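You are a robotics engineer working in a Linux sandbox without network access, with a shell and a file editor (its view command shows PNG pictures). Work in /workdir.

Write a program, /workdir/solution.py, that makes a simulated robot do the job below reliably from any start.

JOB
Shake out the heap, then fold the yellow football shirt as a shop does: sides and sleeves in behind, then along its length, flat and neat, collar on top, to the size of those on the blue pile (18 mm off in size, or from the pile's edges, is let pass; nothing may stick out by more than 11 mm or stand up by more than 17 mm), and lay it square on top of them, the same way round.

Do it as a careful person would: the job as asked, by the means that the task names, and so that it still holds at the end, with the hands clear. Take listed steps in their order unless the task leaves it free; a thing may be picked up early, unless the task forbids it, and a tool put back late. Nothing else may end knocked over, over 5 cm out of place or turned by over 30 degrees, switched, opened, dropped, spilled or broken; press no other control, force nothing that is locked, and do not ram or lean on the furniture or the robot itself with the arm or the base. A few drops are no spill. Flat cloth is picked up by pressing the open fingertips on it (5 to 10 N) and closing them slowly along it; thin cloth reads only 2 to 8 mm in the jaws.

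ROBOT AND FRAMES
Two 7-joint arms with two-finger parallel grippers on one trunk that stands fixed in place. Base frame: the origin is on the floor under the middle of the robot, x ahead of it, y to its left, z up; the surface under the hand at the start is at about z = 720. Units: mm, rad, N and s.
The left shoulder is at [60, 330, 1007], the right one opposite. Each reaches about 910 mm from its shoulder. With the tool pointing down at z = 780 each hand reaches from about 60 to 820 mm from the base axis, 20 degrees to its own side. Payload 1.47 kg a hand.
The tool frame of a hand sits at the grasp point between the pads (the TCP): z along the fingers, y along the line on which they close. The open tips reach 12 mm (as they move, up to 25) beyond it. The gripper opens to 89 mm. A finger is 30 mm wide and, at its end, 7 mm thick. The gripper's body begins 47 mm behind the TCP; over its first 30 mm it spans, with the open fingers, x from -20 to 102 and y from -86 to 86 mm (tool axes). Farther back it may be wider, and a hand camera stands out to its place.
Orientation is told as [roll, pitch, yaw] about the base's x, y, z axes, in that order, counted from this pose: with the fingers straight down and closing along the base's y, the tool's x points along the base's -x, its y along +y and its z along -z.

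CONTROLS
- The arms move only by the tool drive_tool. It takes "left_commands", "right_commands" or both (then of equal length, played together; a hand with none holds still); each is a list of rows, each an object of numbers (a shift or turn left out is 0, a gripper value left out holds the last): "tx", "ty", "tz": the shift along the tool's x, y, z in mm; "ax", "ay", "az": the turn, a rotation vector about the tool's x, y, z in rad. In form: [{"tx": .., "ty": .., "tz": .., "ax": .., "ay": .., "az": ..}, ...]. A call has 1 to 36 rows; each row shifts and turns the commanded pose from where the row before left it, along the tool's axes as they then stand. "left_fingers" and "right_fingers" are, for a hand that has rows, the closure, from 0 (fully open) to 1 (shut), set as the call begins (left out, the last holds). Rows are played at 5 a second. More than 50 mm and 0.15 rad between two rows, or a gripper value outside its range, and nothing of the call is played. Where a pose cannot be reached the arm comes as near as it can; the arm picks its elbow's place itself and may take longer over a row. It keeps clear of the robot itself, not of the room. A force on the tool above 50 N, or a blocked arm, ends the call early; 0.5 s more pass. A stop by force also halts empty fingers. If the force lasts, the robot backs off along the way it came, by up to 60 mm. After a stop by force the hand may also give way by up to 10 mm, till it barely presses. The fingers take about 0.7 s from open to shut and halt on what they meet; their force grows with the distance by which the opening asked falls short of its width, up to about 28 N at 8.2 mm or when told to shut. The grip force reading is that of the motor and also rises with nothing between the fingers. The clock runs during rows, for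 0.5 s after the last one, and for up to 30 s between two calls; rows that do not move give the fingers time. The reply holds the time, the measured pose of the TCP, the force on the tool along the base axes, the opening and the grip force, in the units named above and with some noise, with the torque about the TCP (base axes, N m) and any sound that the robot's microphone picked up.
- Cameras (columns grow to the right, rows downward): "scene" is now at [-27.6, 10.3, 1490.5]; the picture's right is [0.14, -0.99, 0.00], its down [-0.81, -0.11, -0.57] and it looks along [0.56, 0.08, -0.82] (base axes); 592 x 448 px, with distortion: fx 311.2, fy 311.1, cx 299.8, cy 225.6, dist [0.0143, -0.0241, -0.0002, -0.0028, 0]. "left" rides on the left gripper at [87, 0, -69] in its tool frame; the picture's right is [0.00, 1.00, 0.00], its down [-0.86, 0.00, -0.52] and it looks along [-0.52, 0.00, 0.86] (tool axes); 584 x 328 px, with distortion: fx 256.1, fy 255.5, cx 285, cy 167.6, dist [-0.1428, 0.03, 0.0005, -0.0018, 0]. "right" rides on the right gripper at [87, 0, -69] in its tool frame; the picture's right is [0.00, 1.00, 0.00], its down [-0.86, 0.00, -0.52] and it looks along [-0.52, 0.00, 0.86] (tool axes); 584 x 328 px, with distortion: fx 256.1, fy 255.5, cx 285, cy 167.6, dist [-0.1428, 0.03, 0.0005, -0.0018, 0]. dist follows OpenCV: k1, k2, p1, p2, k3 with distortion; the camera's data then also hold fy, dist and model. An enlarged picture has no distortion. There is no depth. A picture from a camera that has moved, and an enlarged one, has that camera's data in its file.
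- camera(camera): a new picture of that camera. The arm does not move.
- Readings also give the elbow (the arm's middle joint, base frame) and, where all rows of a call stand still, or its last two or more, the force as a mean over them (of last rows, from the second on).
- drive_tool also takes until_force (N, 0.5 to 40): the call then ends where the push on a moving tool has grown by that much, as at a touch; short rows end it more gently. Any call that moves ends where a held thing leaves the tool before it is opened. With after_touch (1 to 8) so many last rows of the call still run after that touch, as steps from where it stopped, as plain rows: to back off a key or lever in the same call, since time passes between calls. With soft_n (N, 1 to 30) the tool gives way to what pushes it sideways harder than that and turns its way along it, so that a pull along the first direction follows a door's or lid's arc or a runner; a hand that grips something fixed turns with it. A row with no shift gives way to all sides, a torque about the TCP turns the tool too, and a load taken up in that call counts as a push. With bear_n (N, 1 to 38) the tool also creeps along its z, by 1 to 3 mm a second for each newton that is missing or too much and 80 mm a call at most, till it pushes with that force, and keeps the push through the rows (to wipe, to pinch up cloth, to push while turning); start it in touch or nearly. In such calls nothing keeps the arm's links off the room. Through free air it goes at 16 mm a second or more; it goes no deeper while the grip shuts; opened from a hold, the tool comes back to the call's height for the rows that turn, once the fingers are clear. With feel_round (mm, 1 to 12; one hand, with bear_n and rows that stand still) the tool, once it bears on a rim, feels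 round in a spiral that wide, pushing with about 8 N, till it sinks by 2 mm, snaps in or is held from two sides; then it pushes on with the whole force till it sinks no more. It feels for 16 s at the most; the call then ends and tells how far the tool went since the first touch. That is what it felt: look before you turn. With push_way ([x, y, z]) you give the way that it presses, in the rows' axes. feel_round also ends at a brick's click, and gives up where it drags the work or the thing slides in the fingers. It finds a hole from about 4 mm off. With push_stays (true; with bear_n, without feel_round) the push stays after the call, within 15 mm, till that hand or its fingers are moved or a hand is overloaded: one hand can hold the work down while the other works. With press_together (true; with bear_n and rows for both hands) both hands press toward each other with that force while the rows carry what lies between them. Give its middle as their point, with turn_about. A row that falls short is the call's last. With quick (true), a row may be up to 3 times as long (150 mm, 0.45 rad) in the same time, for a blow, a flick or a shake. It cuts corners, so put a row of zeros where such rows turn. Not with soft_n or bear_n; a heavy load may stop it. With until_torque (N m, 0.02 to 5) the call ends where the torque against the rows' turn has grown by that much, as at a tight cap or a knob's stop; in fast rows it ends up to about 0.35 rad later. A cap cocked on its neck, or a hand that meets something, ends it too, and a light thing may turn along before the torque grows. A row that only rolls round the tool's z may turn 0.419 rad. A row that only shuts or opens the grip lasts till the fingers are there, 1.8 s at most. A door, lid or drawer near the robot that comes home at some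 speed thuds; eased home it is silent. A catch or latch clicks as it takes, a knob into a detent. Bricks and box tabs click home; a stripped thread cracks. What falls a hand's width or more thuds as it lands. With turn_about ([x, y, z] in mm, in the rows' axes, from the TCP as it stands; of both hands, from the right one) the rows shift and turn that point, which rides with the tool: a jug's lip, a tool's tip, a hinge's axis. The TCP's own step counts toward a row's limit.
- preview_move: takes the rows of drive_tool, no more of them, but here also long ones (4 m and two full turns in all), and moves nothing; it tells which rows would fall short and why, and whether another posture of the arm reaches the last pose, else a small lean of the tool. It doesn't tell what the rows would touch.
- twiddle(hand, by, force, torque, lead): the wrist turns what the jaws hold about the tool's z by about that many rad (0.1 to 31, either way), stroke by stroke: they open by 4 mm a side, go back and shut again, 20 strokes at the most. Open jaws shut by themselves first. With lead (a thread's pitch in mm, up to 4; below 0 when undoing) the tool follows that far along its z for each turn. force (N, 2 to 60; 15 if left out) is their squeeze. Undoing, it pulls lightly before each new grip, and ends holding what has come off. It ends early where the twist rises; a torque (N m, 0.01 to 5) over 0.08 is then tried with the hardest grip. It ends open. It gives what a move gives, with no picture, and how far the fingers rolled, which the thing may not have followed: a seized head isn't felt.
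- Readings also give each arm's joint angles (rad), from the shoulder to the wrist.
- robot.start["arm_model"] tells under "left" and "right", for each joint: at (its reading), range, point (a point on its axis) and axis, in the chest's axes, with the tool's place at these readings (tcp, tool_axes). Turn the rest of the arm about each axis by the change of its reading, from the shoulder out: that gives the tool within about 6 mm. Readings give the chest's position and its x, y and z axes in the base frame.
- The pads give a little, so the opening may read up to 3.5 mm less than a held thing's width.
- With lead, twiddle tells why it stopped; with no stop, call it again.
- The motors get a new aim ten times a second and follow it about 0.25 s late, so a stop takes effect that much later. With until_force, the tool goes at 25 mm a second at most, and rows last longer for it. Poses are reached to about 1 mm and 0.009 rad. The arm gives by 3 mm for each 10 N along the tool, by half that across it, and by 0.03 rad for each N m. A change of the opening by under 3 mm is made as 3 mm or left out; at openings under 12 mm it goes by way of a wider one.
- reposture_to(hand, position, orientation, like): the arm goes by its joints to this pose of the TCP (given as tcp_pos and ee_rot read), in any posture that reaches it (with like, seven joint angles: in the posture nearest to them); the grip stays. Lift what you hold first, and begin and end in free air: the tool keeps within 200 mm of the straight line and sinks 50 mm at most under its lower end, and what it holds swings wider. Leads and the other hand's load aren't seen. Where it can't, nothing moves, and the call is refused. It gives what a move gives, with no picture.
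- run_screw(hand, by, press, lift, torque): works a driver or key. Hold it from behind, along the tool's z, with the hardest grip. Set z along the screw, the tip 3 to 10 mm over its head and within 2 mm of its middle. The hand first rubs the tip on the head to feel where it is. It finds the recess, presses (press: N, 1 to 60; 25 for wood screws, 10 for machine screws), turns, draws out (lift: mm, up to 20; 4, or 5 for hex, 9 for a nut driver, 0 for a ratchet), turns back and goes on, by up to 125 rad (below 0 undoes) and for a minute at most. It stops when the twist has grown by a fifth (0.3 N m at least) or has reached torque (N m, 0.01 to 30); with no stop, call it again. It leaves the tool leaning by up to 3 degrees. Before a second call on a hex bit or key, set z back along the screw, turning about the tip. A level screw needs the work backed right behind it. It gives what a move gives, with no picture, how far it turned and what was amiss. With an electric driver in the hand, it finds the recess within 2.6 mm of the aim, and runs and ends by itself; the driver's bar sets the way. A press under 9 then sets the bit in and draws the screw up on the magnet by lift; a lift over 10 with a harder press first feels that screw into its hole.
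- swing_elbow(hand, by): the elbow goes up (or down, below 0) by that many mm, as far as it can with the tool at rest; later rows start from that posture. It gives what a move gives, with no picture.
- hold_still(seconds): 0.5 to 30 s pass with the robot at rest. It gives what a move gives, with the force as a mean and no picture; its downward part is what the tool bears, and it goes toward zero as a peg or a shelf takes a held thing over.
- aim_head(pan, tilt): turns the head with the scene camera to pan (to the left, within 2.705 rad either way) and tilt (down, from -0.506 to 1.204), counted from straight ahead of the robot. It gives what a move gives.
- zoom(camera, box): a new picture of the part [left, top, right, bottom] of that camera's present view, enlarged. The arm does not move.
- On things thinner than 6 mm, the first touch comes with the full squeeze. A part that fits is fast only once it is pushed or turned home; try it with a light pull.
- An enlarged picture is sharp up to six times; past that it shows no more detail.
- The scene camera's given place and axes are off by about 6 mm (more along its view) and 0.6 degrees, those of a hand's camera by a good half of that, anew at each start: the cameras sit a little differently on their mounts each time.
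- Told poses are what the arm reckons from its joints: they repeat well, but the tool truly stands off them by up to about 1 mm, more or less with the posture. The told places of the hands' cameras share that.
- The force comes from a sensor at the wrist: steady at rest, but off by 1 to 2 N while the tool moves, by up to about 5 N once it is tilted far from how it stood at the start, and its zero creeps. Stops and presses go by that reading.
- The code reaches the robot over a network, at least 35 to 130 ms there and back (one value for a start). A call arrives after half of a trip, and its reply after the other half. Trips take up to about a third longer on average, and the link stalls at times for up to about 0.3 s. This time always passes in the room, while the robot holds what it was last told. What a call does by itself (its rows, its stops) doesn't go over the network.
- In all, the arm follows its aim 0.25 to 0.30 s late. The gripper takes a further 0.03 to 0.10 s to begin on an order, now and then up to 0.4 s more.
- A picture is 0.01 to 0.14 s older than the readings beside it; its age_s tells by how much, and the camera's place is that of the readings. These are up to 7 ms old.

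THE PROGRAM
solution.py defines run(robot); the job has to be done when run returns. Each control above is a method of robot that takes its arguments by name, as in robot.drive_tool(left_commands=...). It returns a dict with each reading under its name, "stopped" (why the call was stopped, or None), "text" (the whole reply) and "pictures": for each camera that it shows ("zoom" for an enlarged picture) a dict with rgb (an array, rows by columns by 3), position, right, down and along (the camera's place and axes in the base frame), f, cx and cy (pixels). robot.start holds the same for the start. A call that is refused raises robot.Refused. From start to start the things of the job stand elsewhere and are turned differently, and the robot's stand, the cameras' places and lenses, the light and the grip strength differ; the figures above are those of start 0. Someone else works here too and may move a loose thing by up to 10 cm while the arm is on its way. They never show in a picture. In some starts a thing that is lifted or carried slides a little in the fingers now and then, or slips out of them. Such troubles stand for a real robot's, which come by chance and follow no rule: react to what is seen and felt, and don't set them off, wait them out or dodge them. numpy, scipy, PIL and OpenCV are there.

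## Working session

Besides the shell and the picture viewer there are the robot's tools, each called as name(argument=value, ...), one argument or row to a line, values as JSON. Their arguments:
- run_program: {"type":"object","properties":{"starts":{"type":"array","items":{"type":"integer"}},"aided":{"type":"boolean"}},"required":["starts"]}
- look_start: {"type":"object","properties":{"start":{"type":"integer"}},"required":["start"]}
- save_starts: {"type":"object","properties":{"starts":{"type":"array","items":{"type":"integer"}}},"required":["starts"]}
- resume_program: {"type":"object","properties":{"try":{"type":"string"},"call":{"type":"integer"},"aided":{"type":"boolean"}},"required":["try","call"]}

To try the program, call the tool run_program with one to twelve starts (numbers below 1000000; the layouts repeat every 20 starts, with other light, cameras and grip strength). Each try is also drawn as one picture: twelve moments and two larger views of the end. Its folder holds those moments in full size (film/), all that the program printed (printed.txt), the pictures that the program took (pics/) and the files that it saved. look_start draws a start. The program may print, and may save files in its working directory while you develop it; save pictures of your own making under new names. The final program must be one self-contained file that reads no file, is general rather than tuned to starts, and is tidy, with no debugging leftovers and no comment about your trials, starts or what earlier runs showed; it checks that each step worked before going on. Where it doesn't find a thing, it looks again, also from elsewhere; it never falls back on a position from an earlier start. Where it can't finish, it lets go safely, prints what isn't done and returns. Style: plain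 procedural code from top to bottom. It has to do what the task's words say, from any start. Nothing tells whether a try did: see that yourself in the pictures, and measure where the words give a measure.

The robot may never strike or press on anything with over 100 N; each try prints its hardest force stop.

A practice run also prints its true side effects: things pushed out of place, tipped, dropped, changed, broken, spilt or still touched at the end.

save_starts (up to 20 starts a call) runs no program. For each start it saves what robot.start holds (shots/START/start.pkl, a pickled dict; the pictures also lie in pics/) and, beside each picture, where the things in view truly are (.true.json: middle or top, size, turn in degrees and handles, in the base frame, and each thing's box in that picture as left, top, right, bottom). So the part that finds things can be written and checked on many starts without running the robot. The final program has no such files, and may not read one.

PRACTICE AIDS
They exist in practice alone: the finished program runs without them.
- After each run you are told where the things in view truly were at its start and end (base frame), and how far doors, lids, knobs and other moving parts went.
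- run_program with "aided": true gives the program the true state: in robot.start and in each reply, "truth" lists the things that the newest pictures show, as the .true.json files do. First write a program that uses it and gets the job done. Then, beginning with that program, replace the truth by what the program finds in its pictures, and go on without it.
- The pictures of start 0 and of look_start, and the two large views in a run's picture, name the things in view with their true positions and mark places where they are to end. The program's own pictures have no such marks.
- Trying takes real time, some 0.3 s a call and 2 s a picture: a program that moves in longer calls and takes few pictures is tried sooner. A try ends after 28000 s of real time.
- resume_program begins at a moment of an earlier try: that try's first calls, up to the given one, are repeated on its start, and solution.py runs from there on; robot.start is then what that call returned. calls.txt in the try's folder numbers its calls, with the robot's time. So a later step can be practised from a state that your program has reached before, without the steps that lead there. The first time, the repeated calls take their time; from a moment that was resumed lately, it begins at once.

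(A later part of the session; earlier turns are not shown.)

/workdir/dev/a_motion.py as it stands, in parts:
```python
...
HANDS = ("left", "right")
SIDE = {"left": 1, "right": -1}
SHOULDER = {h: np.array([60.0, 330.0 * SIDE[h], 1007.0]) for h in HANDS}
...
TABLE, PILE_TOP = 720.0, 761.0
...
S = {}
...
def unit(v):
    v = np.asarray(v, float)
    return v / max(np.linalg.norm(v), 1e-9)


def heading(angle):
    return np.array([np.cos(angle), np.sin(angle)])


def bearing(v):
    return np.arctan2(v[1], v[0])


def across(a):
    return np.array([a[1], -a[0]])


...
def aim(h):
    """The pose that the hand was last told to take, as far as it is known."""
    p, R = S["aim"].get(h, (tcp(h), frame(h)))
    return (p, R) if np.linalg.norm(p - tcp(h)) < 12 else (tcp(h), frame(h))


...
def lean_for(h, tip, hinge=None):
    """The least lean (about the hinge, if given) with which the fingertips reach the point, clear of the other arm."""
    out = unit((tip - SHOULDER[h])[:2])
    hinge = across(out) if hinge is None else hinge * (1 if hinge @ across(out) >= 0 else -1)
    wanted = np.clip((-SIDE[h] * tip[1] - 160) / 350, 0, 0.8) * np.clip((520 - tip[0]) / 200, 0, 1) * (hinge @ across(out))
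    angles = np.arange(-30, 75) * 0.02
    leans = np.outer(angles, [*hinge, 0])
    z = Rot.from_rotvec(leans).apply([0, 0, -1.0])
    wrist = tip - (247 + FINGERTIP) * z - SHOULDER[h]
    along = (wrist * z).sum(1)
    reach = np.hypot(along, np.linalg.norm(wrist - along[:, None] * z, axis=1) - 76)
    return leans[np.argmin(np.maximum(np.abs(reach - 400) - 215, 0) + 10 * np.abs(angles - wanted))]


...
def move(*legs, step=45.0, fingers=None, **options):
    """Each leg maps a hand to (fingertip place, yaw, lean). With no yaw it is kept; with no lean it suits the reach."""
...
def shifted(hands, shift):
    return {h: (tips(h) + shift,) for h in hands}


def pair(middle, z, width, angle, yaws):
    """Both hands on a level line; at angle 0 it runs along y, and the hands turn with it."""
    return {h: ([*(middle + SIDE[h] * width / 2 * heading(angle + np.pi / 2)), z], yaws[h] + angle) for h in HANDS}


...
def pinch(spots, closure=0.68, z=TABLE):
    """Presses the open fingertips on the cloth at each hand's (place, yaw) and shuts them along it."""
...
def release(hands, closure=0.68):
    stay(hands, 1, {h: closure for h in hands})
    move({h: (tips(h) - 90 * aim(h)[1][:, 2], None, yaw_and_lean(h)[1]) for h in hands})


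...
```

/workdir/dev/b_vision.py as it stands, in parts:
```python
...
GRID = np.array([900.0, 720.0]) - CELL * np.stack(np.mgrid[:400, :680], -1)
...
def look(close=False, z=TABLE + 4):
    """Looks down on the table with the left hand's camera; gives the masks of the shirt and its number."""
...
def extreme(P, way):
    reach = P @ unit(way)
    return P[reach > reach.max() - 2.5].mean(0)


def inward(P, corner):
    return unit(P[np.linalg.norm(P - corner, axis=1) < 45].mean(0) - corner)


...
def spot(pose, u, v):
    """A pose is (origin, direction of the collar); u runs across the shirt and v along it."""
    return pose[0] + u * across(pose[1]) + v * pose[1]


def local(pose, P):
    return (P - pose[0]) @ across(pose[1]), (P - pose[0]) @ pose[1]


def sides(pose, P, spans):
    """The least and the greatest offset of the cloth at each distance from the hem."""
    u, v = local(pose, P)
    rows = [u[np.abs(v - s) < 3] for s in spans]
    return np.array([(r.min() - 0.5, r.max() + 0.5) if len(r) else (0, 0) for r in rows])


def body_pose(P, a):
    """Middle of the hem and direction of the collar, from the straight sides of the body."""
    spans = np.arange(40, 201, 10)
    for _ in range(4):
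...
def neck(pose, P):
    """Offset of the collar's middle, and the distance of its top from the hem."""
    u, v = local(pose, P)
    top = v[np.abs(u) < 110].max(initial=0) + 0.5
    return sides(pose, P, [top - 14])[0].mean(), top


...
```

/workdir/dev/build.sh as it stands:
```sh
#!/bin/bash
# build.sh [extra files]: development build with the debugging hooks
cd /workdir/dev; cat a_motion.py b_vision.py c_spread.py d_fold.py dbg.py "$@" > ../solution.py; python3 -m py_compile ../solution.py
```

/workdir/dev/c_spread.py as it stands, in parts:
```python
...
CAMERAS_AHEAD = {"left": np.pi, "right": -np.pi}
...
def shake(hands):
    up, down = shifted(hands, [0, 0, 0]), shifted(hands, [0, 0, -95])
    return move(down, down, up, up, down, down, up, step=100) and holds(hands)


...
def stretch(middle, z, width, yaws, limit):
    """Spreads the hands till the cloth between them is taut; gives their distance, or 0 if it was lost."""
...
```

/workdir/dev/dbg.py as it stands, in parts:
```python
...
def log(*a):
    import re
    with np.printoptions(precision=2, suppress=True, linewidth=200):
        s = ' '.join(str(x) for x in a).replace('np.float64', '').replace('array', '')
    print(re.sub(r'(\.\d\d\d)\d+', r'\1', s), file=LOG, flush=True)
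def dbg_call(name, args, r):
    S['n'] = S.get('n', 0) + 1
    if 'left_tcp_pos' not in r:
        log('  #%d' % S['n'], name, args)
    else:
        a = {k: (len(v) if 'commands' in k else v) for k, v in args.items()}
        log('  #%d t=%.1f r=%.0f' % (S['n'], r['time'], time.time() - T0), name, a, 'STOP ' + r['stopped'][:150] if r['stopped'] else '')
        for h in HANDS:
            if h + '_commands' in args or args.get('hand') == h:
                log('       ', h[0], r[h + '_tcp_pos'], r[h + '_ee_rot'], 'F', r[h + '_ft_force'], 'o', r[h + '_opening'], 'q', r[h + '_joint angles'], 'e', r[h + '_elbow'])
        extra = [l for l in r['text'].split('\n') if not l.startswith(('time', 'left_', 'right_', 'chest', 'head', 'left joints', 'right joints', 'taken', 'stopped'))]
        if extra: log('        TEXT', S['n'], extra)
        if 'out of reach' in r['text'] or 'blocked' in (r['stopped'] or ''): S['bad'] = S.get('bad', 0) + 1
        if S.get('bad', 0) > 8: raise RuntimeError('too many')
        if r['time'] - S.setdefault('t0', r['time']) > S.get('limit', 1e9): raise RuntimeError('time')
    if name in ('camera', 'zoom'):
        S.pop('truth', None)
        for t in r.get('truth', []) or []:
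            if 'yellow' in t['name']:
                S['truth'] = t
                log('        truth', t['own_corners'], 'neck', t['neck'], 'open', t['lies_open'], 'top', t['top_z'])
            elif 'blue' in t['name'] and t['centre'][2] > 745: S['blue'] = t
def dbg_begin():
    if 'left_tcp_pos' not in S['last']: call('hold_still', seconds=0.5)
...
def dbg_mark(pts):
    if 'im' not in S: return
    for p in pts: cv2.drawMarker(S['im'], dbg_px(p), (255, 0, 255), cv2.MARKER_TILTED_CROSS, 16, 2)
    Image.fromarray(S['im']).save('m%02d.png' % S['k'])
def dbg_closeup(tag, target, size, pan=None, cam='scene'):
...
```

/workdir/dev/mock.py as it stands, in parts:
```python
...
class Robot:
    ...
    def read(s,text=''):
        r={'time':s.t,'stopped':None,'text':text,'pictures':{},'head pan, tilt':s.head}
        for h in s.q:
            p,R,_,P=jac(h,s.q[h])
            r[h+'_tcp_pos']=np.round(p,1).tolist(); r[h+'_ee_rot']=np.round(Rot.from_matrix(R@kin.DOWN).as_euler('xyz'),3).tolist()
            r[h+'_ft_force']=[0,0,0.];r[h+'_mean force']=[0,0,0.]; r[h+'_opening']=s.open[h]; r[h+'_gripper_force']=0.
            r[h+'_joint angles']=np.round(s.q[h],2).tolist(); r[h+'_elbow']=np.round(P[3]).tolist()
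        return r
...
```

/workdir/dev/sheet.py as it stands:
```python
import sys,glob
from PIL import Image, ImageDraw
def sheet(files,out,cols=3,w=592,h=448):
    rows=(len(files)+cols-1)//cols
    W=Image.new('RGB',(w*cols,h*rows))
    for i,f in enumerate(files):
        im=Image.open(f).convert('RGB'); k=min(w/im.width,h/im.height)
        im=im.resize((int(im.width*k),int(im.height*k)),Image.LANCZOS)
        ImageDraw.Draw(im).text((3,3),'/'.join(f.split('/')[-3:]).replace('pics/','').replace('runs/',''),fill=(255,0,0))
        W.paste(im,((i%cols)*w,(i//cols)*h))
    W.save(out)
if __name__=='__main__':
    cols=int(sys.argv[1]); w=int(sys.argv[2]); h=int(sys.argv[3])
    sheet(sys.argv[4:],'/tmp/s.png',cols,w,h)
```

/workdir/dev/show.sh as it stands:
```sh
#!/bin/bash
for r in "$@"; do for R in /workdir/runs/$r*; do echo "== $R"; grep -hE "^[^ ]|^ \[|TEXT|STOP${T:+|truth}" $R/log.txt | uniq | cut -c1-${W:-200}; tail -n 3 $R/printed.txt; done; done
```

View /tmp/s.png

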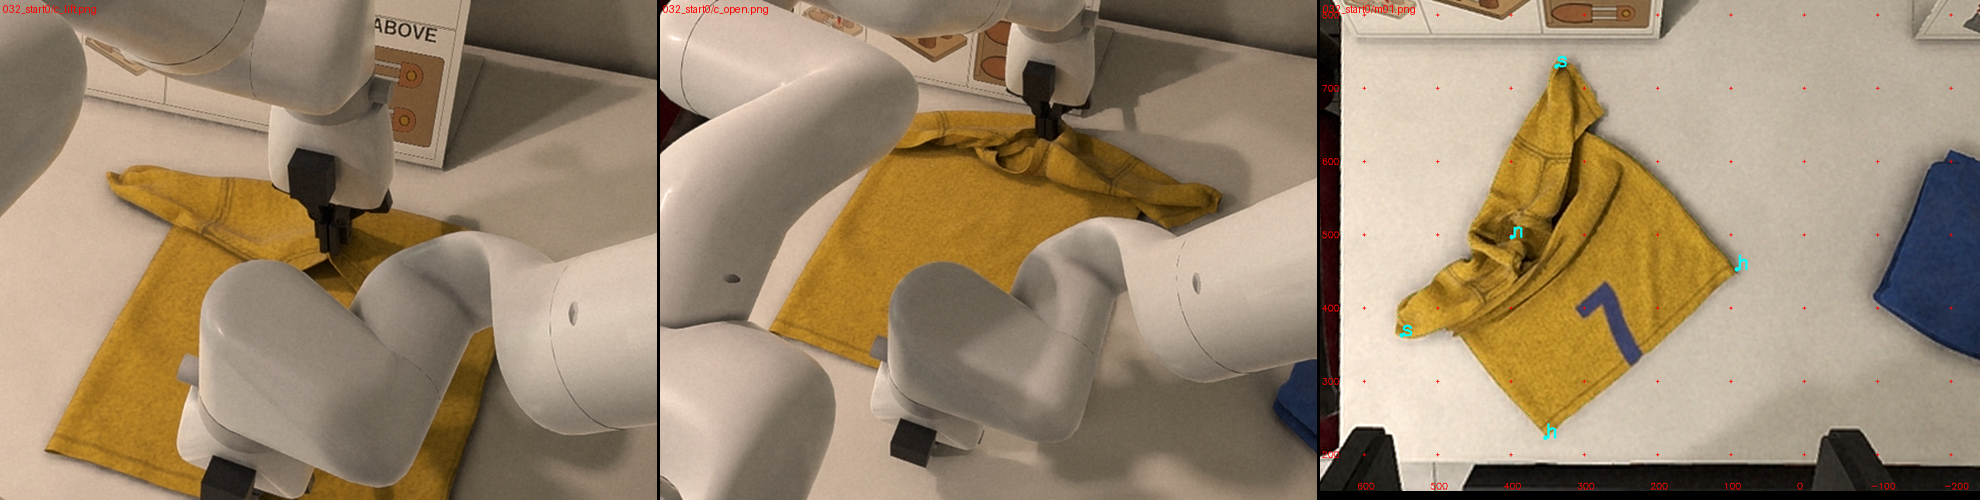

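```bash
cd /workdir/dev; cut -c1-130 ../runs/032_start0/log.txt | head -40
```

```text
  #1 t=106.9 r=2 drive_tool {'left_fingers': 0.76, 'right_fingers': 0.76, 'left_commands': 7, 'right_commands': 7, 'quick': True} 
        l [595.2, 256.5, 797.4] [0.004, 0.003, 3.138] F [-0.1, 0.0, -0.2] o 21.1 q [0.264, 0.463, -0.138, 1.951, 0.098, 0.73, 0.06
        r [355.8, 259.2, 794.6] [0.004, 0.101, -3.14] F [0.0, 0.1, -0.5] o 20.9 q [0.805, 0.874, 0.476, 1.349, -0.545, 1.004, 1.42
  #2 t=108.5 r=8 drive_tool {'left_commands': 1, 'right_commands': 1} 
        l [595.5, 257.3, 752.4] [0.005, 0.003, 3.138] F [0.0, -0.1, 0.0] o 21.1 q [0.251, 0.555, -0.122, 1.957, 0.115, 0.632, 0.05
        r [356.1, 259.1, 750.2] [0.004, 0.101, -3.14] F [-0.2, 0.0, -0.4] o 20.9 q [0.822, 0.946, 0.443, 1.351, -0.569, 0.93, 1.43
  #3 t=109.8 r=16 drive_tool {'left_commands': 3, 'right_commands': 3, 'bear_n': 6} 
        l [595.8, 257.0, 748.6] [0.003, 0.007, 3.138] F [-1.1, 0.3, 6.7] o 21.1 q [0.25, 0.565, -0.12, 1.955, 0.117, 0.621, 0.051]
        r [356.6, 260.1, 748.5] [0.0, 0.101, -3.14] F [-0.8, -1.2, 6.2] o 20.9 q [0.824, 0.951, 0.442, 1.349, -0.571, 0.922, 1.438
  #4 t=115.6 r=47 drive_tool {'left_fingers': 1.0, 'right_fingers': 1.0, 'left_commands': 2, 'right_commands': 2, 'bear_n': 6} 
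        l [596.2, 256.9, 748.2] [0.005, 0.009, 3.14] F [0.6, 0.4, 4.7] o 2.8 q [0.25, 0.565, -0.12, 1.957, 0.117, 0.618, 0.052] e 
        r [356.9, 260.8, 747.9] [-0.003, 0.1, -3.14] F [-0.1, 0.2, 5.7] o 1.5 q [0.822, 0.951, 0.442, 1.349, -0.567, 0.916, 1.436]
True
2.8 1.5
  #5 t=116.7 r=52 drive_tool {'left_commands': 2, 'right_commands': 2} 
        l [603.9, 259.8, 792.8] [-0.002, -0.009, 3.14] F [-0.1, 0.0, -0.3] o 2.4 q [0.253, 0.499, -0.134, 1.901, 0.094, 0.754, 0.0
        r [357.0, 252.7, 749.8] [-0.194, 0.099, 3.131] F [-0.1, -0.2, 0.0] o 1.5 q [0.709, 0.846, 0.463, 1.616, -0.597, 0.592, 1.4
  #6 t=117.9 r=57 aim_head {'pan': 0.3, 'tilt': 0.9} 
  #7 camera {'camera': 'scene'}
        truth [[349.0, 433.0, 722.0], [351.0, 97.0, 731.0], [652.0, 4.0, 735.0], [651.0, 516.0, 738.0]] neck [589.0, 259.0, 773.0]
  #8 zoom {'camera': 'scene', 'box': [192, 133, 381, 276]}
        truth [[349.0, 433.0, 722.0], [351.0, 97.0, 731.0], [652.0, 4.0, 735.0], [651.0, 516.0, 738.0]] neck [589.0, 259.0, 773.0]
  #9 t=121.0 r=72 drive_tool {'left_commands': 9, 'right_commands': 9} 
        l [721.1, 230.0, 756.7] [-0.002, -0.009, 3.138] F [-0.1, 0.0, -0.1] o 2.4 q [0.218, 0.953, -0.106, 1.225, 0.105, 0.979, 0.
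        r [282.7, 223.3, 752.3] [-0.178, 0.075, 3.14] F [0.1, -0.1, -0.5] o 0.0 q [0.738, 0.695, 0.471, 1.873, -0.599, 0.506, 1.58
pull 0.197
  #10 camera {'camera': 'scene'}
        truth [[354.0, 439.0, 723.0], [351.0, 94.0, 731.0], [674.0, 11.0, 736.0], [631.0, 472.0, 737.0]] neck [706.0, 230.0, 738.0
  #11 zoom {'camera': 'scene', 'box': [164, 139, 406, 322]}
        truth [[354.0, 439.0, 723.0], [351.0, 94.0, 731.0], [674.0, 11.0, 736.0], [631.0, 472.0, 737.0]] neck [706.0, 230.0, 738.0
  #12 t=125.5 r=98 drive_tool {'left_commands': 17, 'right_commands': 17} 
        l [496.3, 412.8, 756.0] [-0.004, 0.002, -1.573] F [0.5, 0.1, -0.2] o 2.4 q [0.344, 0.361, -0.506, 2.33, 0.347, 0.522, 1.13
        r [496.6, -24.9, 754.6] [-0.001, -0.005, -1.567] F [0.2, 0.4, -0.1] o 0.0 q [-0.113, 0.723, 0.785, 1.941, -0.723, 0.791, -
pull 0.300
  #13 t=126.8 r=104 drive_tool {'left_fingers': 0.7, 'right_fingers': 0.7, 'left_commands': 1, 'right_commands': 1} 
        l [496.6, 412.9, 756.1] [-0.005, 0.002, -1.573] F [0.3, 0.0, 0.1] o 26.5 q [0.344, 0.363, -0.506, 2.328, 0.346, 0.524, 1.1
        r [497.1, -25.7, 753.9] [0.0, -0.005, -1.571] F [-0.1, -0.1, -0.4] o 26.7 q [-0.113, 0.723, 0.784, 1.941, -0.724, 0.789, -
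  #14 t=128.0 r=109 drive_tool {'left_commands': 2, 'right_commands': 2} 
        l [496.9, 414.0, 846.2] [-0.004, 0.002, -1.573] F [0.0, -0.3, -0.3] o 26.5 q [0.436, 0.122, -0.63, 2.3, 0.103, 0.749, 1.30
        r [497.0, -24.5, 844.4] [0.002, -0.003, -1.569] F [-0.4, 0.2, -0.1] o 26.7 q [-0.227, 0.565, 0.948, 1.92, -0.569, 0.951, -
```

```bash
cd /workdir/dev; for n in 009 010 011 012 013 014 015 016 017 019; do echo $n $(ls ../runs/${n}_start0 | grep png | tr '\n' ' '); done; python3 sheet.py 6 330 250 $(ls ../runs/00[789]_start0/m*.png ../runs/01[0-79]_start0/m*.png 2>/dev/null)
```

```text
009 film.png m01_a.png m02_b.png v01_a.png v02_b.png
010 film.png m01_b.png v01_b.png
011 film.png m01_near.png m02_far.png v01_near.png v02_far.png
012 c_far1.png c_far2.png c_near1.png c_near2.png c_pile.png c_pile2.png film.png
013 film.png
014 film.png m01_b.png v01_b.png
015 film.png m01_b.png v01_b.png
016 film.png m01_b.png v01_b.png
017 film.png m01_b.png v01_b.png
019 c_far1.png film.png m01_b.png v01_b.png
```

View /tmp/s.png

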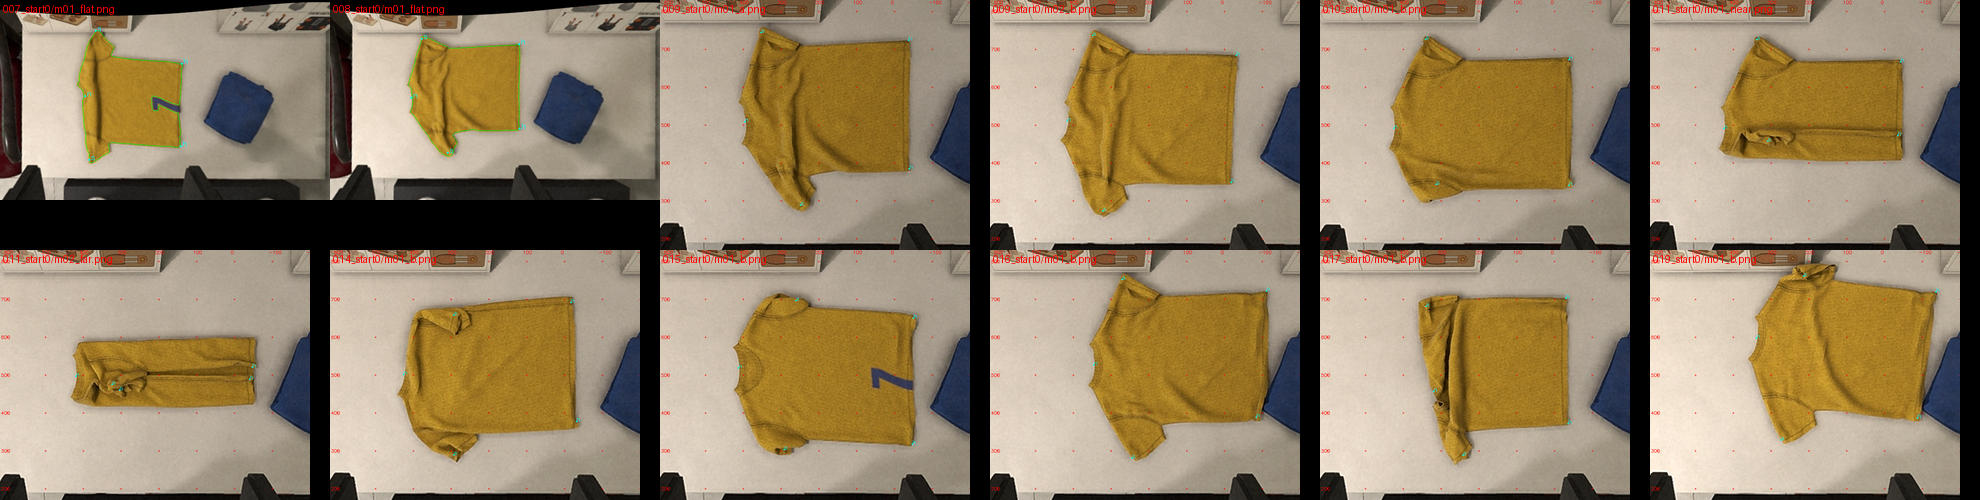

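```bash
cd /workdir/dev; cat > e25.py <<'EOF'

T_YAWS = {"left": 1.5 * np.pi, "right": -0.5 * np.pi}
def crosswise(y, z, width):
    return pair(np.array([497, y]), TABLE + z, width, -np.pi / 2, T_YAWS)

def t_lay(P, ends):
    angle = bearing(ends['left'] - ends['right']) - np.pi / 2
    spots = {h: (p + 13 * inward(P, p), T_YAWS[h] + angle) for h, p in ends.items()}
    dbg_mark([s[0] for s in spots.values()])
    log(pinch(spots, 0.62), S['last']['left_opening'], S['last']['right_opening'])
    middle = np.array([497, 160])
    move(shifted(HANDS, [0, 0, 120]), pair(middle, 1170, 470, 0, T_YAWS), step=80)
    width = stretch(middle, 1170, 470, T_YAWS, 540)
    log('width', width)
    width -= 14
    move(pair(middle, 1170, width, 0, T_YAWS))
    shake(HANDS)
    dbg_closeup('hang%d' % S['k'], [497, 160, 1000], 750, 0.3)
    move(*(pair(np.array([497, 160 - 110 * k]), 1170 - 50 * k, width, -np.pi / 2 * k, T_YAWS) for k in (0.25, 0.5, 0.75, 1)), step=40)
    move(*(crosswise(y, z, width) for y, z in ((60, 350), (335, 120), (385, 80), (375, 50), (340, 10))), step=35)
    release(HANDS, 0.62)
    P = GRID[look(True)[0]]
    pose = body_pose(P, heading(np.pi / 2))
    log('pose', pose, neck(pose, P))
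    corners = {h: extreme(P, SIDE[h] * across(pose[1]) - 1.5 * pose[1]) for h in HANDS}
    angle = bearing(pose[1]) - np.pi / 2
    spots = {h: (corners[h] - 17 * SIDE[h] * across(pose[1]) + 12 * pose[1], CAMERAS_AHEAD[h] + angle) for h in HANDS}
    log(pinch(spots, 0.62), S['last']['left_opening'], S['last']['right_opening'])
    move(shifted(HANDS, [0, -10, 30]), crosswise(-20, 25, 302), crosswise(-30, 9, 302), step=18)
    release(HANDS, 0.62)
    P = GRID[look(True)[0]]
    pose = body_pose(P, heading(np.pi / 2))
    log('pose', pose, neck(pose, P), len(P) * 4)
    return P, pose

def run(robot):
    S.update(robot=robot, last=robot.start, aim={})
    dbg_begin()
    P = GRID[look()[0]]
    P, pose = t_lay(P, {h: extreme(P, [0.2, SIDE[h]]) for h in HANDS})
    # detour by a diagonal
    left, right = extreme(P, [1, 0.2]), extreme(P, [-1, -1.5])
    angle = bearing(left - right) - np.pi / 2
    log(pinch({h: (p + 13 * inward(P, p), T_YAWS[h] + angle) for h, p in zip(HANDS, (left, right))}, 0.62))
    middle = np.array([480, 235])
    move(shifted(HANDS, [0, 0, 120]), pair(middle, 1150, 490, 0, T_YAWS), step=80)
    width = stretch(middle, 1150, 490, T_YAWS, 580) - 20
    log('width', width)
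    move(pair(middle, 1150, width, 0, T_YAWS)); shake(HANDS)
    move(*(pair([x, middle[1]], z, width, 0, T_YAWS) for x, z in ((300, 1110), (300, 1060), (620, 790), (680, 740))), step=60)
    release(HANDS, 0.62)
    P = GRID[look()[0]]
    t_lay(P, {'left': extreme(P, [0.4, 1]), 'right': extreme(P, [-1, -0.35])})
EOF
./build.sh e25.py; python3 mock.py 0 ../runs/026_start0/v05.png ../runs/026_start0/v05.png
```

```text
call 73  right FAST joint 0.65 at [245.  45. 903.]
done 85 calls 112 s
```

resume_program(
  try="026_start0",
  call=55,
  aided=true,
)

```text
start 0: the program ran to its end; ended at 242 s after 85 calls; force stops 0; side effects: none; picture: runs/033_start0/film.png
truly, at the start (base frame, mm): yellow football shirt middle [451.0, 50.0, 755.0], its own corners (two of the hem, then the upper outer ends) [[532.0, 45.0, 722.0], [456.0, 27.0, 721.0], [434.0, 148.0, 721.0], [512.0, -23.0, 723.0]], the middle of its top edge [360.0, 103.0, 721.0], 17% lying open; folded blue shirt middle [477.0, -218.0, 751.0], turned -115.0 degrees; folded blue shirt middle [471.0, -220.0, 730.0], turned -118.0 degrees
truly, at the end (base frame, mm): yellow football shirt middle [504.0, 155.0, 728.0], its own corners (two of the hem, then the upper outer ends) [[670.0, -45.0, 722.0], [335.0, -48.0, 721.0], [261.0, 262.0, 722.0], [765.0, 258.0, 737.0]], the middle of its top edge [506.0, 287.0, 722.0], 68% lying open; folded blue shirt middle [477.0, -218.0, 751.0], turned -115.0 degrees; folded blue shirt middle [471.0, -220.0, 730.0], turned -118.0 degrees
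```

```bash
cd /workdir/dev; T=1 ./show.sh 033; python3 sheet.py 4 500 375 ../runs/033_start0/c_*.png ../runs/033_start0/m*.png
```

```text
== /workdir/runs/033_start0
        truth [[350.0, 437.0, 722.0], [351.0, 89.0, 731.0], [654.0, 1.0, 736.0], [650.0, 518.0, 737.0]] neck [579.0, 259.0, 726.0] open 0.71 top 746.0
look 1 call 3 t 107.4
True 4.3 4.8
width 538
        truth [[499.0, 344.0, 829.0], [492.0, 0.0, 827.0], [498.0, -106.0, 1177.0], [496.0, 437.0, 1173.0]] neck [475.0, 164.0, 1087.0] open 0.11 top 1185.0
        truth [[499.0, 344.0, 829.0], [492.0, 0.0, 827.0], [498.0, -106.0, 1177.0], [496.0, 437.0, 1173.0]] neck [476.0, 164.0, 1086.0] open 0.11 top 1185.0
  #19 t=134.7 r=138 drive_tool {'left_commands': 18, 'right_commands': 18} STOP stopped in row 12 (left hand): the arm was blocked (arm near the other arm); the commanded pose is now the measured one
        TEXT 19 ['stops so far: 1']
        TEXT 20 ['stops so far: 1']
        TEXT 21 ['stops so far: 1']
        TEXT 22 ['stops so far: 1']
        TEXT 23 ['stops so far: 1']
        TEXT 24 ['stops so far: 1']
        truth [[673.0, 59.0, 722.0], [340.0, 71.0, 722.0], [222.0, 272.0, 728.0], [729.0, 269.0, 726.0]] neck [475.0, 293.0, 725.0] open 0.51 top 779.0
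look 2 call 25 t 143.6
pose (([519.09,  52.1 ]), ([-0.09,  1.  ])) ((-160.801), (261.392))
        TEXT 26 ['stops so far: 1']
        TEXT 27 ['stops so far: 1']
        TEXT 28 ['stops so far: 1']
        TEXT 29 ['stops so far: 1']
True 2.4 6.0
        TEXT 30 ['stops so far: 1']
        TEXT 31 ['stops so far: 1']
        TEXT 32 ['stops so far: 1']
        TEXT 33 ['stops so far: 1']
        TEXT 34 ['stops so far: 1']
        truth [[667.0, -45.0, 728.0], [334.0, -41.0, 722.0], [247.0, 277.0, 728.0], [722.0, 160.0, 726.0]] neck [477.0, 194.0, 723.0] open 0.54 top 776.0
look 3 call 35 t 165.9
pose (([490.66, -54.41]), ([-0.,  1.])) ((-120.169), (275.112)) 93752
        TEXT 36 ['stops so far: 1']
        TEXT 37 ['stops so far: 1']
        TEXT 38 ['stops so far: 1']
        TEXT 39 ['stops so far: 1']
True
        TEXT 40 ['stops so far: 1']
        TEXT 41 ['stops so far: 1']
        TEXT 42 ['stops so far: 1']
        TEXT 43 ['stops so far: 1']
        TEXT 44 ['stops so far: 1']
        TEXT 45 ['stops so far: 1']
width 570
        TEXT 46 ['stops so far: 1']
        TEXT 47 ['stops so far: 1']
        TEXT 48 ['stops so far: 1']
        TEXT 49 ['stops so far: 1']
        TEXT 50 ['stops so far: 1']
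        TEXT 51 ['stops so far: 1']
        TEXT 52 ['stops so far: 1']
        truth [[517.0, 177.0, 721.0], [698.0, -38.0, 724.0], [382.0, 113.0, 733.0], [703.0, 520.0, 730.0]] neck [471.0, 376.0, 722.0] open 0.62 top 745.0
look 4 call 53 t 192.9
        TEXT 54 ['stops so far: 1']
        TEXT 55 ['stops so far: 1']
        TEXT 56 ['stops so far: 1']
        TEXT 57 ['stops so far: 1']
True 4.1 3.6
        TEXT 58 ['stops so far: 1']
        TEXT 59 ['stops so far: 1']
        TEXT 60 ['stops so far: 1']
        TEXT 61 ['stops so far: 1']
        TEXT 62 ['stops so far: 1']
width 550
        TEXT 63 ['stops so far: 1']
        TEXT 64 ['stops so far: 1']
        TEXT 65 ['stops so far: 1']
        truth [[500.0, 313.0, 817.0], [504.0, -15.0, 816.0], [497.0, -108.0, 1166.0], [497.0, 449.0, 1174.0]] neck [468.0, 173.0, 1107.0] open 0.13 top 1184.0
        TEXT 68 ['stops so far: 1']
        TEXT 69 ['left hand out of reach, approached as far as the arm can: row 11 (row 11: the arm would meet the other arm; short by 21.0 mm and 0.017 rad)', 'right hand out of reach, approached as 
        TEXT 70 ['stops so far: 1']
        TEXT 71 ['stops so far: 1']
        TEXT 72 ['stops so far: 1']
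        TEXT 73 ['stops so far: 1']
        TEXT 74 ['stops so far: 1']
        truth [[652.0, 39.0, 722.0], [323.0, 50.0, 722.0], [259.0, 294.0, 721.0], [775.0, 275.0, 739.0]] neck [515.0, 290.0, 723.0] open 0.56 top 768.0
look 5 call 75 t 226.0
pose (([487.9 ,  42.93]), ([-0.05,  1.  ])) ((-92.568), (280.827))
        TEXT 76 ['stops so far: 1']
        TEXT 77 ['stops so far: 1']
        TEXT 78 ['stops so far: 1']
        TEXT 79 ['stops so far: 1']
True 4.1 4.3
        TEXT 80 ['stops so far: 1']
        TEXT 81 ['stops so far: 1']
        TEXT 82 ['stops so far: 1']
        TEXT 83 ['stops so far: 1']
        TEXT 84 ['stops so far: 1']
        truth [[670.0, -45.0, 722.0], [335.0, -48.0, 721.0], [261.0, 262.0, 722.0], [765.0, 258.0, 737.0]] neck [506.0, 287.0, 722.0] open 0.68 top 757.0
look 6 call 85 t 242.3
pose (([495.12, -52.54]), ([0.03, 1.  ])) ((5.666), (345.162)) 123212
```

View /tmp/s.png

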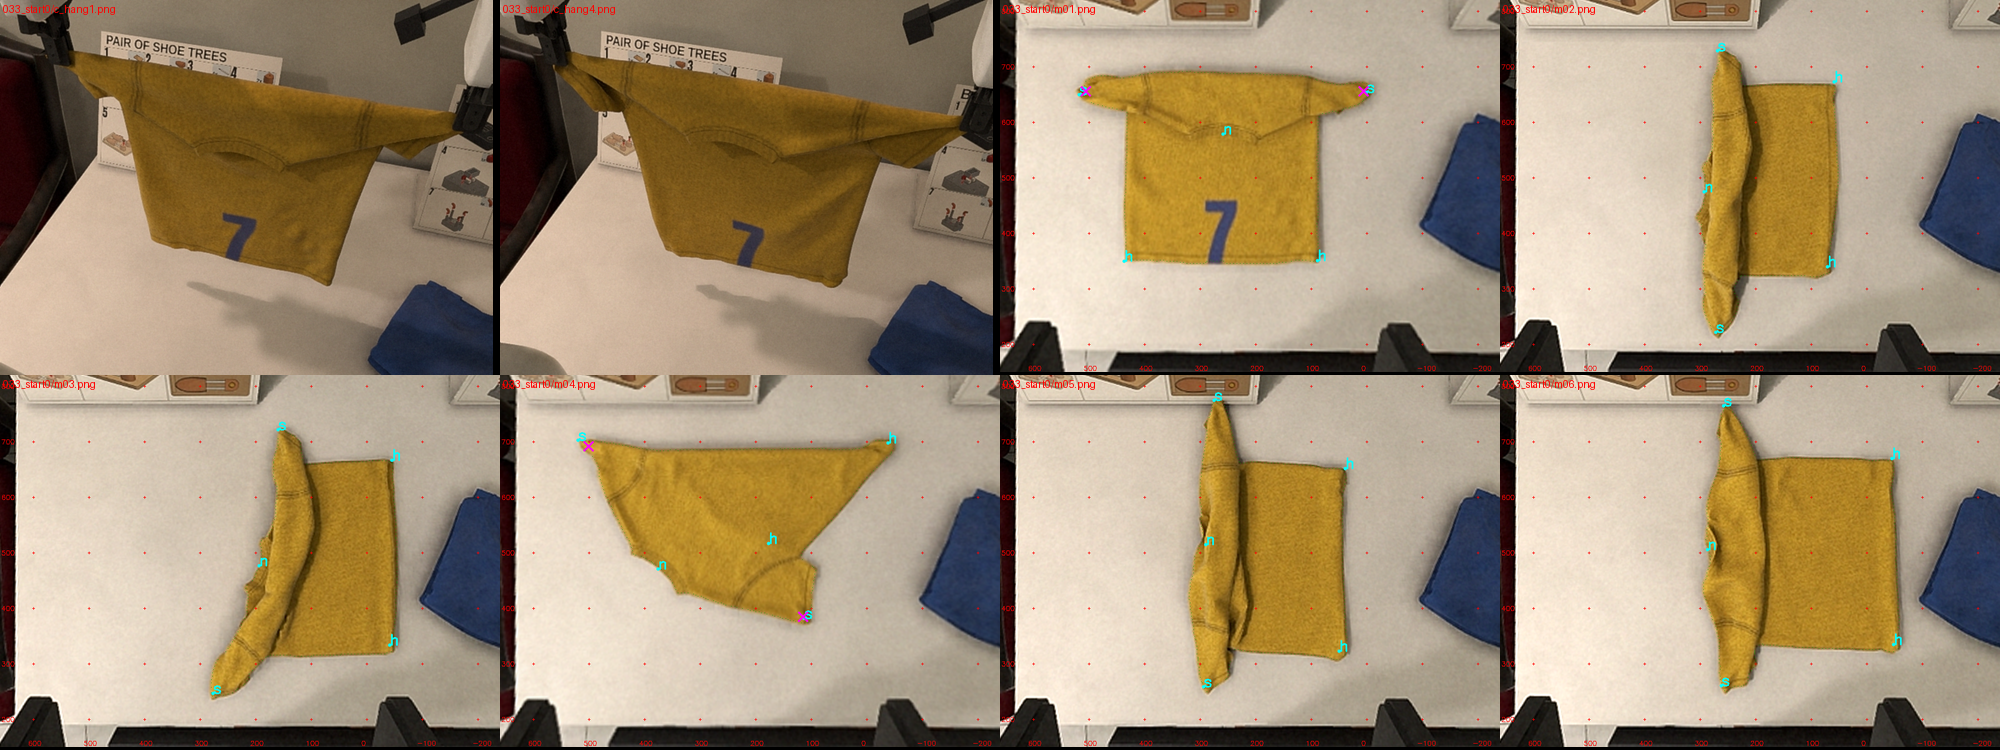

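```bash
cd /workdir/dev; sed -i "s/'head', 'left joints'/'head', 'stops so', 'left joints'/" dbg.py; grep -A2 -E "#(19|69) " ../runs/033_start0/log.txt | cut -c1-220; grep -A2 -E "#(1[5-9]|2[01]) " ../runs/030_start0/log.txt | grep -v truth | cut -c1-220
cat > e26.py <<'EOF'

T_YAWS = {"left": 1.5 * np.pi, "right": -0.5 * np.pi}
def run(robot):
    S.update(robot=robot, last=robot.start, aim={})
    dbg_begin()
    import itertools, re
    global play
    real = play
    for yaw in (-np.pi, -np.pi / 2 - 0.3):
        play = real
        move({'left': ([757, 100, 1020], np.pi), 'right': ([240, 100, 1020], yaw)}, step=60)
        def play(paths, fingers=None, **o):
            args = {}
            for h, path in paths.items():
                p, R = aim(h); args[h + '_commands'] = []
                for q, Q in path:
                    row = (*(R.T @ (q - p)), *Rot.from_matrix(R.T @ Q).as_rotvec())
                    args[h + '_commands'].append(dict(zip(("tx", "ty", "tz", "ax", "ay", "az"), map(float, row)))); p, R = q, Q
            return robot.preview_move(**args)['text'], len(path)
        for a, b in itertools.product((0.4, 0.6, 0.8, 1.0), (0, 0.3)):
            out = []
            for z in (10, 80, 160):
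                lean = [a, b, 0]
                text, n = move({'left': ([757, 200, TABLE + z],), 'right': ([240, 200, TABLE + z], None, lean)},
                               {'left': ([757, 480, TABLE + z],), 'right': ([240, 480, TABLE + z], None, lean)}, step=20)
                m = re.search(r'row (\d+)', text)
                out.append((480 - 20 * (n - int(m.group(1))), 'arm' if 'other arm' in text else 'reach') if m else 'ok')
                if a == 0.4 and b == 0 and z == 10: log(text)
            log(yaw, a, b, out)
EOF
./build.sh e26.py
```

```text
  #19 t=134.7 r=138 drive_tool {'left_commands': 18, 'right_commands': 18} STOP stopped in row 12 (left hand): the arm was blocked (arm near the other arm); the commanded pose is now the measured one
        l [752.4, 268.4, 917.5] [0.047, 0.157, -3.131] F [-0.8, 1.7, -1.9] o 4.3 q [0.136, 0.719, -0.087, 1.201, 0.103, 1.065, 0.038] e [291.1, 303.1, 1193.0]
        r [231.3, 253.1, 917.5] [-0.337, 0.078, 3.131] F [1.2, -0.5, -1.3] o 4.3 q [0.456, 0.452, 0.909, 1.913, -0.552, 0.649, 1.644] e [183.1, -224.1, 1256.1]
--
  #69 t=219.6 r=529 drive_tool {'left_commands': 18, 'right_commands': 18} 
        l [759.3, 270.1, 915.6] [0.046, 0.194, -3.135] F [-1.0, 0.2, -0.7] o 3.6 q [-0.082, 0.728, 0.246, 1.225, -0.159, 1.011, 0.161] e [293.0, 336.0, 1192.0]
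        r [225.9, 251.0, 922.8] [-0.346, 0.079, 3.129] F [1.6, -0.1, -0.6] o 3.6 q [-0.763, -0.73, 1.829, 1.881, 1.016, 0.881, 0.654] e [-53.1, -151.9, 1217.0]
  #15 zoom {'camera': 'scene', 'box': [150, 106, 464, 344]}
  #16 t=128.5 r=434 drive_tool {'left_commands': 20, 'right_commands': 20} 
        l [742.9, -13.0, 1161.3] [0.402, 0.661, -2.998] F [-0.1, -0.4, 0.0] o 3.6 q [0.476, 0.525, -0.017, 1.112, 0.007, 0.747, 0.468] e [231.1, 242.0, 1234.1]
        r [234.7, -20.3, 1170.1] [0.005, -0.005, -3.138] F [1.4, 0.0, -0.7] o 4.3 q [0.059, -0.499, 0.677, 1.785, 0.309, 1.758, 0.726] e [-46.1, -303.1, 1283.9]
  #17 t=132.6 r=459 drive_tool {'left_commands': 13, 'right_commands': 13} 
        l [755.1, 318.4, 872.8] [0.0, 0.073, -3.14] F [-1.0, 0.1, -0.4] o 3.6 q [0.051, 0.843, -0.058, 1.091, 0.045, 1.134, -0.003] e [314.0, 320.0, 1162.8]
        r [232.7, 308.0, 871.9] [-0.421, 0.0, -3.137] F [1.1, 0.0, -0.5] o 4.3 q [0.581, 0.684, 0.808, 1.761, -0.639, 0.538, 1.663] e [217.1, -181.0, 1210.9]
  #18 t=134.0 r=466 aim_head {'pan': 0.55, 'tilt': 0.9} 
  #19 camera {'camera': 'scene'}
  #20 zoom {'camera': 'scene', 'box': [185, 121, 434, 310]}
  #21 t=136.7 r=481 drive_tool {'left_commands': 8, 'right_commands': 8} 
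        l [754.2, 204.0, 752.9] [0.015, 0.073, -3.14] F [-0.9, 0.6, 0.8] o 3.6 q [0.201, 1.044, -0.037, 1.086, 0.042, 0.937, 0.162] e [334.1, 276.3, 1109.0]
        r [232.4, 201.4, 755.5] [-0.075, -0.007, -3.138] F [0.9, 0.1, -0.3] o 4.3 q [0.593, 0.721, 0.709, 1.908, -0.67, 0.689, 1.681] e [225.9, -176.9, 1200.9]
```

resume_program(
  try="026_start0",
  call=55,
  aided=true,
)

```text
start 0: the program ran to its end; ended at 115 s after 50 calls; force stops 0; side effects: none; picture: runs/034_start0/film.png
truly, at the start (base frame, mm): yellow football shirt middle [451.0, 50.0, 755.0], its own corners (two of the hem, then the upper outer ends) [[532.0, 45.0, 722.0], [456.0, 27.0, 721.0], [434.0, 148.0, 721.0], [512.0, -23.0, 723.0]], the middle of its top edge [360.0, 103.0, 721.0], 17% lying open; folded blue shirt middle [477.0, -218.0, 751.0], turned -115.0 degrees; folded blue shirt middle [471.0, -220.0, 730.0], turned -118.0 degrees
truly, at the end (base frame, mm): yellow football shirt middle [573.0, 261.0, 726.0], its own corners (two of the hem, then the upper outer ends) [[350.0, 437.0, 722.0], [351.0, 89.0, 731.0], [654.0, 1.0, 736.0], [650.0, 518.0, 737.0]], the middle of its top edge [579.0, 259.0, 726.0], 71% lying open; leaflet middle [869.0, 410.0, 853.0], turned -90.0 degrees
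```

```bash
cd /workdir/dev; W=500 ./show.sh 034
```

```text
== /workdir/runs/034_start0
right hand would fall short: row 30 (row 30: the arm is stretched; short by 9.0 mm and 0.0 rad; no clear posture reaches the last pose from here; it does with the tool turned by [0.524, 0.0, 0.0] rad about the base axes)
-3.141 0.4 0 [(480, 'reach'), (360, 'arm'), (320, 'arm')]
-3.141 0.4 0.3 [(460, 'reach'), (460, 'reach'), (460, 'reach')]
-3.141 0.6 0 ['ok', (440, 'arm'), (460, 'arm')]
-3.141 0.6 0.3 ['ok', 'ok', (480, 'arm')]
-3.141 0.8 0 ['ok', (480, 'arm'), (400, 'arm')]
-3.141 0.8 0.3 ['ok', 'ok', 'ok']
-3.141 1.0 0 ['ok', (480, 'arm'), (440, 'arm')]
-3.141 1.0 0.3 ['ok', 'ok', 'ok']
right hand would fall short: row 30 (row 30: the arm is stretched; short by 9.0 mm and 0.0 rad; no clear posture reaches the last pose from here; it does with the tool turned by [0.506, -0.14, -0.052] rad about the base axes)
-1.870 0.4 0 [(480, 'reach'), (480, 'reach'), (340, 'arm')]
-1.870 0.4 0.3 [(460, 'reach'), (460, 'reach'), (460, 'reach')]
-1.870 0.6 0 ['ok', (420, 'arm'), (380, 'arm')]
-1.870 0.6 0.3 ['ok', 'ok', 'ok']
-1.870 0.8 0 ['ok', (460, 'arm'), (400, 'arm')]
-1.870 0.8 0.3 ['ok', 'ok', 'ok']
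-1.870 1.0 0 ['ok', (440, 'arm'), (420, 'arm')]
-1.870 1.0 0.3 ['ok', 'ok', 'ok']
```

```bash
cd /workdir/dev; python3 - <<'EOF'
s=open('a_motion.py').read()
old=s[s.index('    out = unit((tip - SHOULDER[h])[:2])'):s.index("    angles = np.arange(-30")]
new='''    over = -SIDE[h] * tip[1]
    crowded = np.clip((440 - tip[0]) / 180, 0, 1) * np.clip((over - 40) / 140, 0, 1)
    out = unit((tip - SHOULDER[h])[:2] - [550 * crowded, 0])
    hinge = across(out) if hinge is None else hinge * (1 if hinge @ across(out) >= 0 else -1)
    wanted = crowded * np.clip((over - 70) / 420, 0, 0.8) * (hinge @ across(out))
'''
open('a_motion.py','w').write(s.replace(old,new))
s=open('e25.py').read()
s=s[:s.index("    # detour")]
s=s.replace("((60, 350), (335, 120), (385, 80), (375, 50), (340, 10))","((80, 350), (360, 125), (410, 88), (398, 50), (355, 12))")
open('e25.py','w').write(s)
EOF
./build.sh e25.py; python3 mock.py 0 ../runs/026_start0/v05.png ../runs/026_start13/v10.png
```

```text
done 35 calls 45 s
```

resume_program(
  try="026_start0",
  call=55,
  aided=true,
)

```text
start 0: the program ran to its end; ended at 165 s after 36 calls; force stops 0; side effects: none; picture: runs/035_start0/film.png
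truly, at the start (base frame, mm): yellow football shirt middle [451.0, 50.0, 755.0], its own corners (two of the hem, then the upper outer ends) [[532.0, 45.0, 722.0], [456.0, 27.0, 721.0], [434.0, 148.0, 721.0], [512.0, -23.0, 723.0]], the middle of its top edge [360.0, 103.0, 721.0], 17% lying open; folded blue shirt middle [477.0, -218.0, 751.0], turned -115.0 degrees; folded blue shirt middle [471.0, -220.0, 730.0], turned -118.0 degrees
truly, at the end (base frame, mm): yellow football shirt middle [494.0, 157.0, 727.0], its own corners (two of the hem, then the upper outer ends) [[670.0, -46.0, 722.0], [330.0, -46.0, 729.0], [231.0, 212.0, 733.0], [759.0, 218.0, 730.0]], the middle of its top edge [491.0, 292.0, 722.0], 69% lying open; folded blue shirt middle [477.0, -218.0, 751.0], turned -115.0 degrees; folded blue shirt middle [471.0, -220.0, 730.0], turned -118.0 degrees
```

```bash
cd /workdir/dev; T=1 ./show.sh 035; python3 sheet.py 2 900 670 ../runs/035_start0/m0[23].png
```

```text
== /workdir/runs/035_start0
        truth [[350.0, 437.0, 722.0], [351.0, 89.0, 731.0], [654.0, 1.0, 736.0], [650.0, 518.0, 737.0]] neck [579.0, 259.0, 726.0] open 0.71 top 746.0
look 1 call 3 t 106.0
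True 4.1 4.3
width 546
        truth [[501.0, 333.0, 832.0], [489.0, -9.0, 840.0], [496.0, -110.0, 1170.0], [498.0, 437.0, 1167.0]] neck [476.0, 161.0, 1090.0] open 0.11 top 1187.0
        truth [[501.0, 333.0, 833.0], [488.0, -9.0, 840.0], [496.0, -110.0, 1170.0], [498.0, 437.0, 1167.0]] neck [476.0, 161.0, 1090.0] open 0.11 top 1187.0
        truth [[670.0, 104.0, 722.0], [323.0, 127.0, 728.0], [238.0, 360.0, 733.0], [769.0, 370.0, 730.0]] neck [501.0, 447.0, 722.0] open 0.69 top 748.0
look 2 call 26 t 145.7
pose (([494.24, 106.31]), ([0.03, 1.  ])) ((-2.101), (353.842))
True 2.4 2.8
        truth [[670.0, -46.0, 722.0], [330.0, -46.0, 729.0], [231.0, 212.0, 733.0], [759.0, 218.0, 730.0]] neck [491.0, 292.0, 722.0] open 0.69 top 747.0
look 3 call 36 t 164.7
pose (([496.38, -52.06]), ([-0.02,  1.  ])) ((-6.112), (360.002)) 121524
```

View /tmp/s.png

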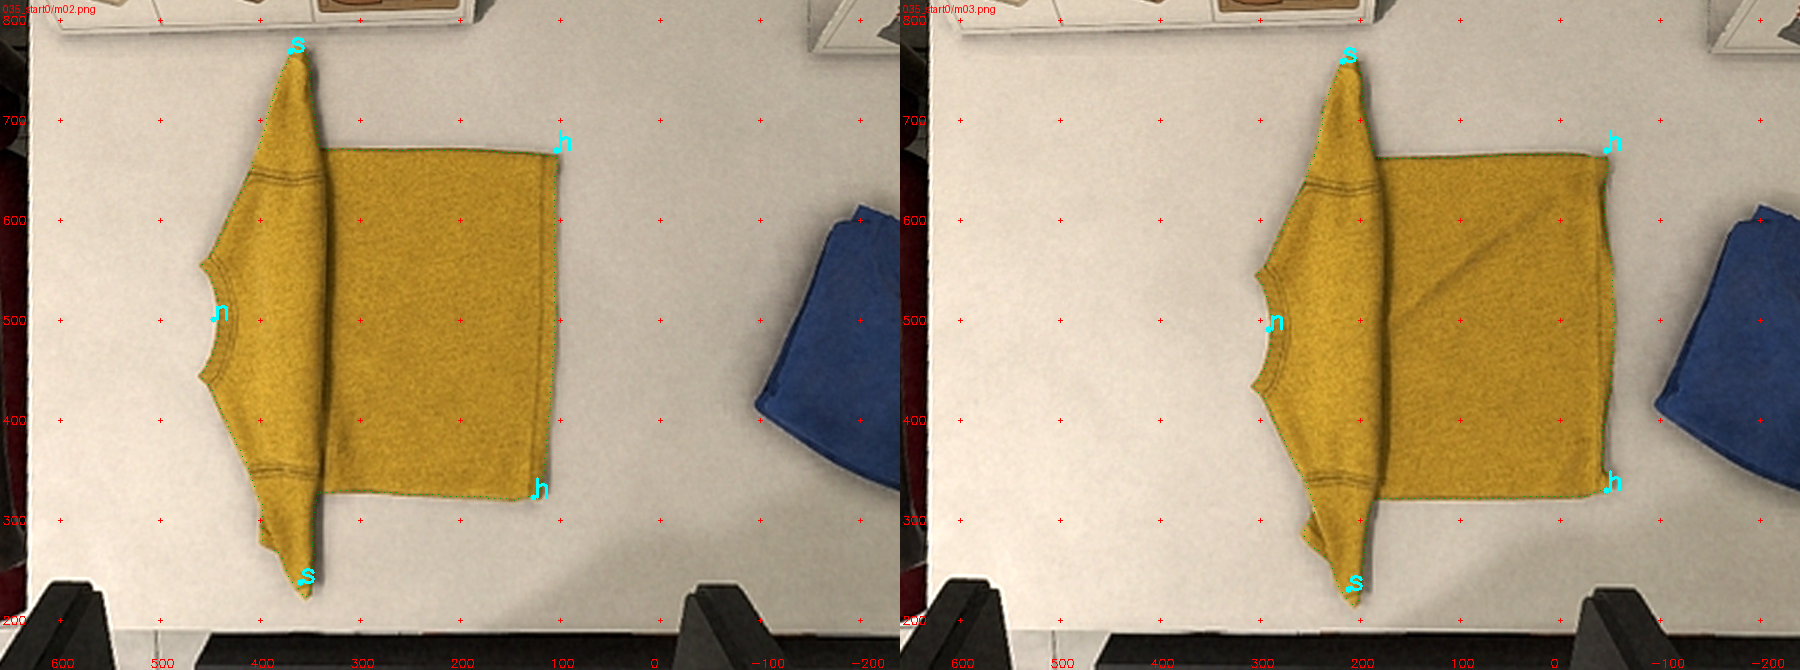

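```bash
cd /workdir/dev; python3 - <<'EOF'
s=open('e25.py').read()
s=s.replace("((80, 350), (360, 125), (410, 88), (398, 50), (355, 12))","((-10, 350), (260, 125), (310, 88), (298, 50), (255, 12))")
s=s.replace("160 - 110 * k","160 - 170 * k").replace("    dbg_closeup('hang%d' % S['k'], [497, 160, 1000], 750, 0.3)\n","")
a=s.index("    corners = {h"); b=s.index("    release(HANDS, 0.62)\n    P = GRID[look(True)[0]]\n    pose = body_pose(P, heading(np.pi / 2))\n    log('pose', pose, neck(pose, P), len")
s=s[:a]+'''    u, v = local(pose, P)
    off = neck(pose, P)[0]
    angle = bearing(pose[1]) - np.pi / 2
    spots = {h: (spot(pose, off + SIDE[h] * 100, v[np.abs(u - off - SIDE[h] * 100) < 3].max() - 14), CAMERAS_AHEAD[h] + angle) for h in HANDS}
    dbg_mark([s[0] for s in spots.values()])
    log(pinch(spots, 0.62), S['last']['left_opening'], S['last']['right_opening'])
    move(shifted(HANDS, [0, 15, 35]), crosswise(390, 45, 200), crosswise(425, 25, 200), crosswise(440, 8, 200), step=18)
'''+s[b:]
open('e25.py','w').write(s)
EOF
./build.sh e25.py; python3 mock.py 0 ../runs/026_start0/v05.png ../runs/035_start0/v03.png
```

```text
done 33 calls 48 s
```

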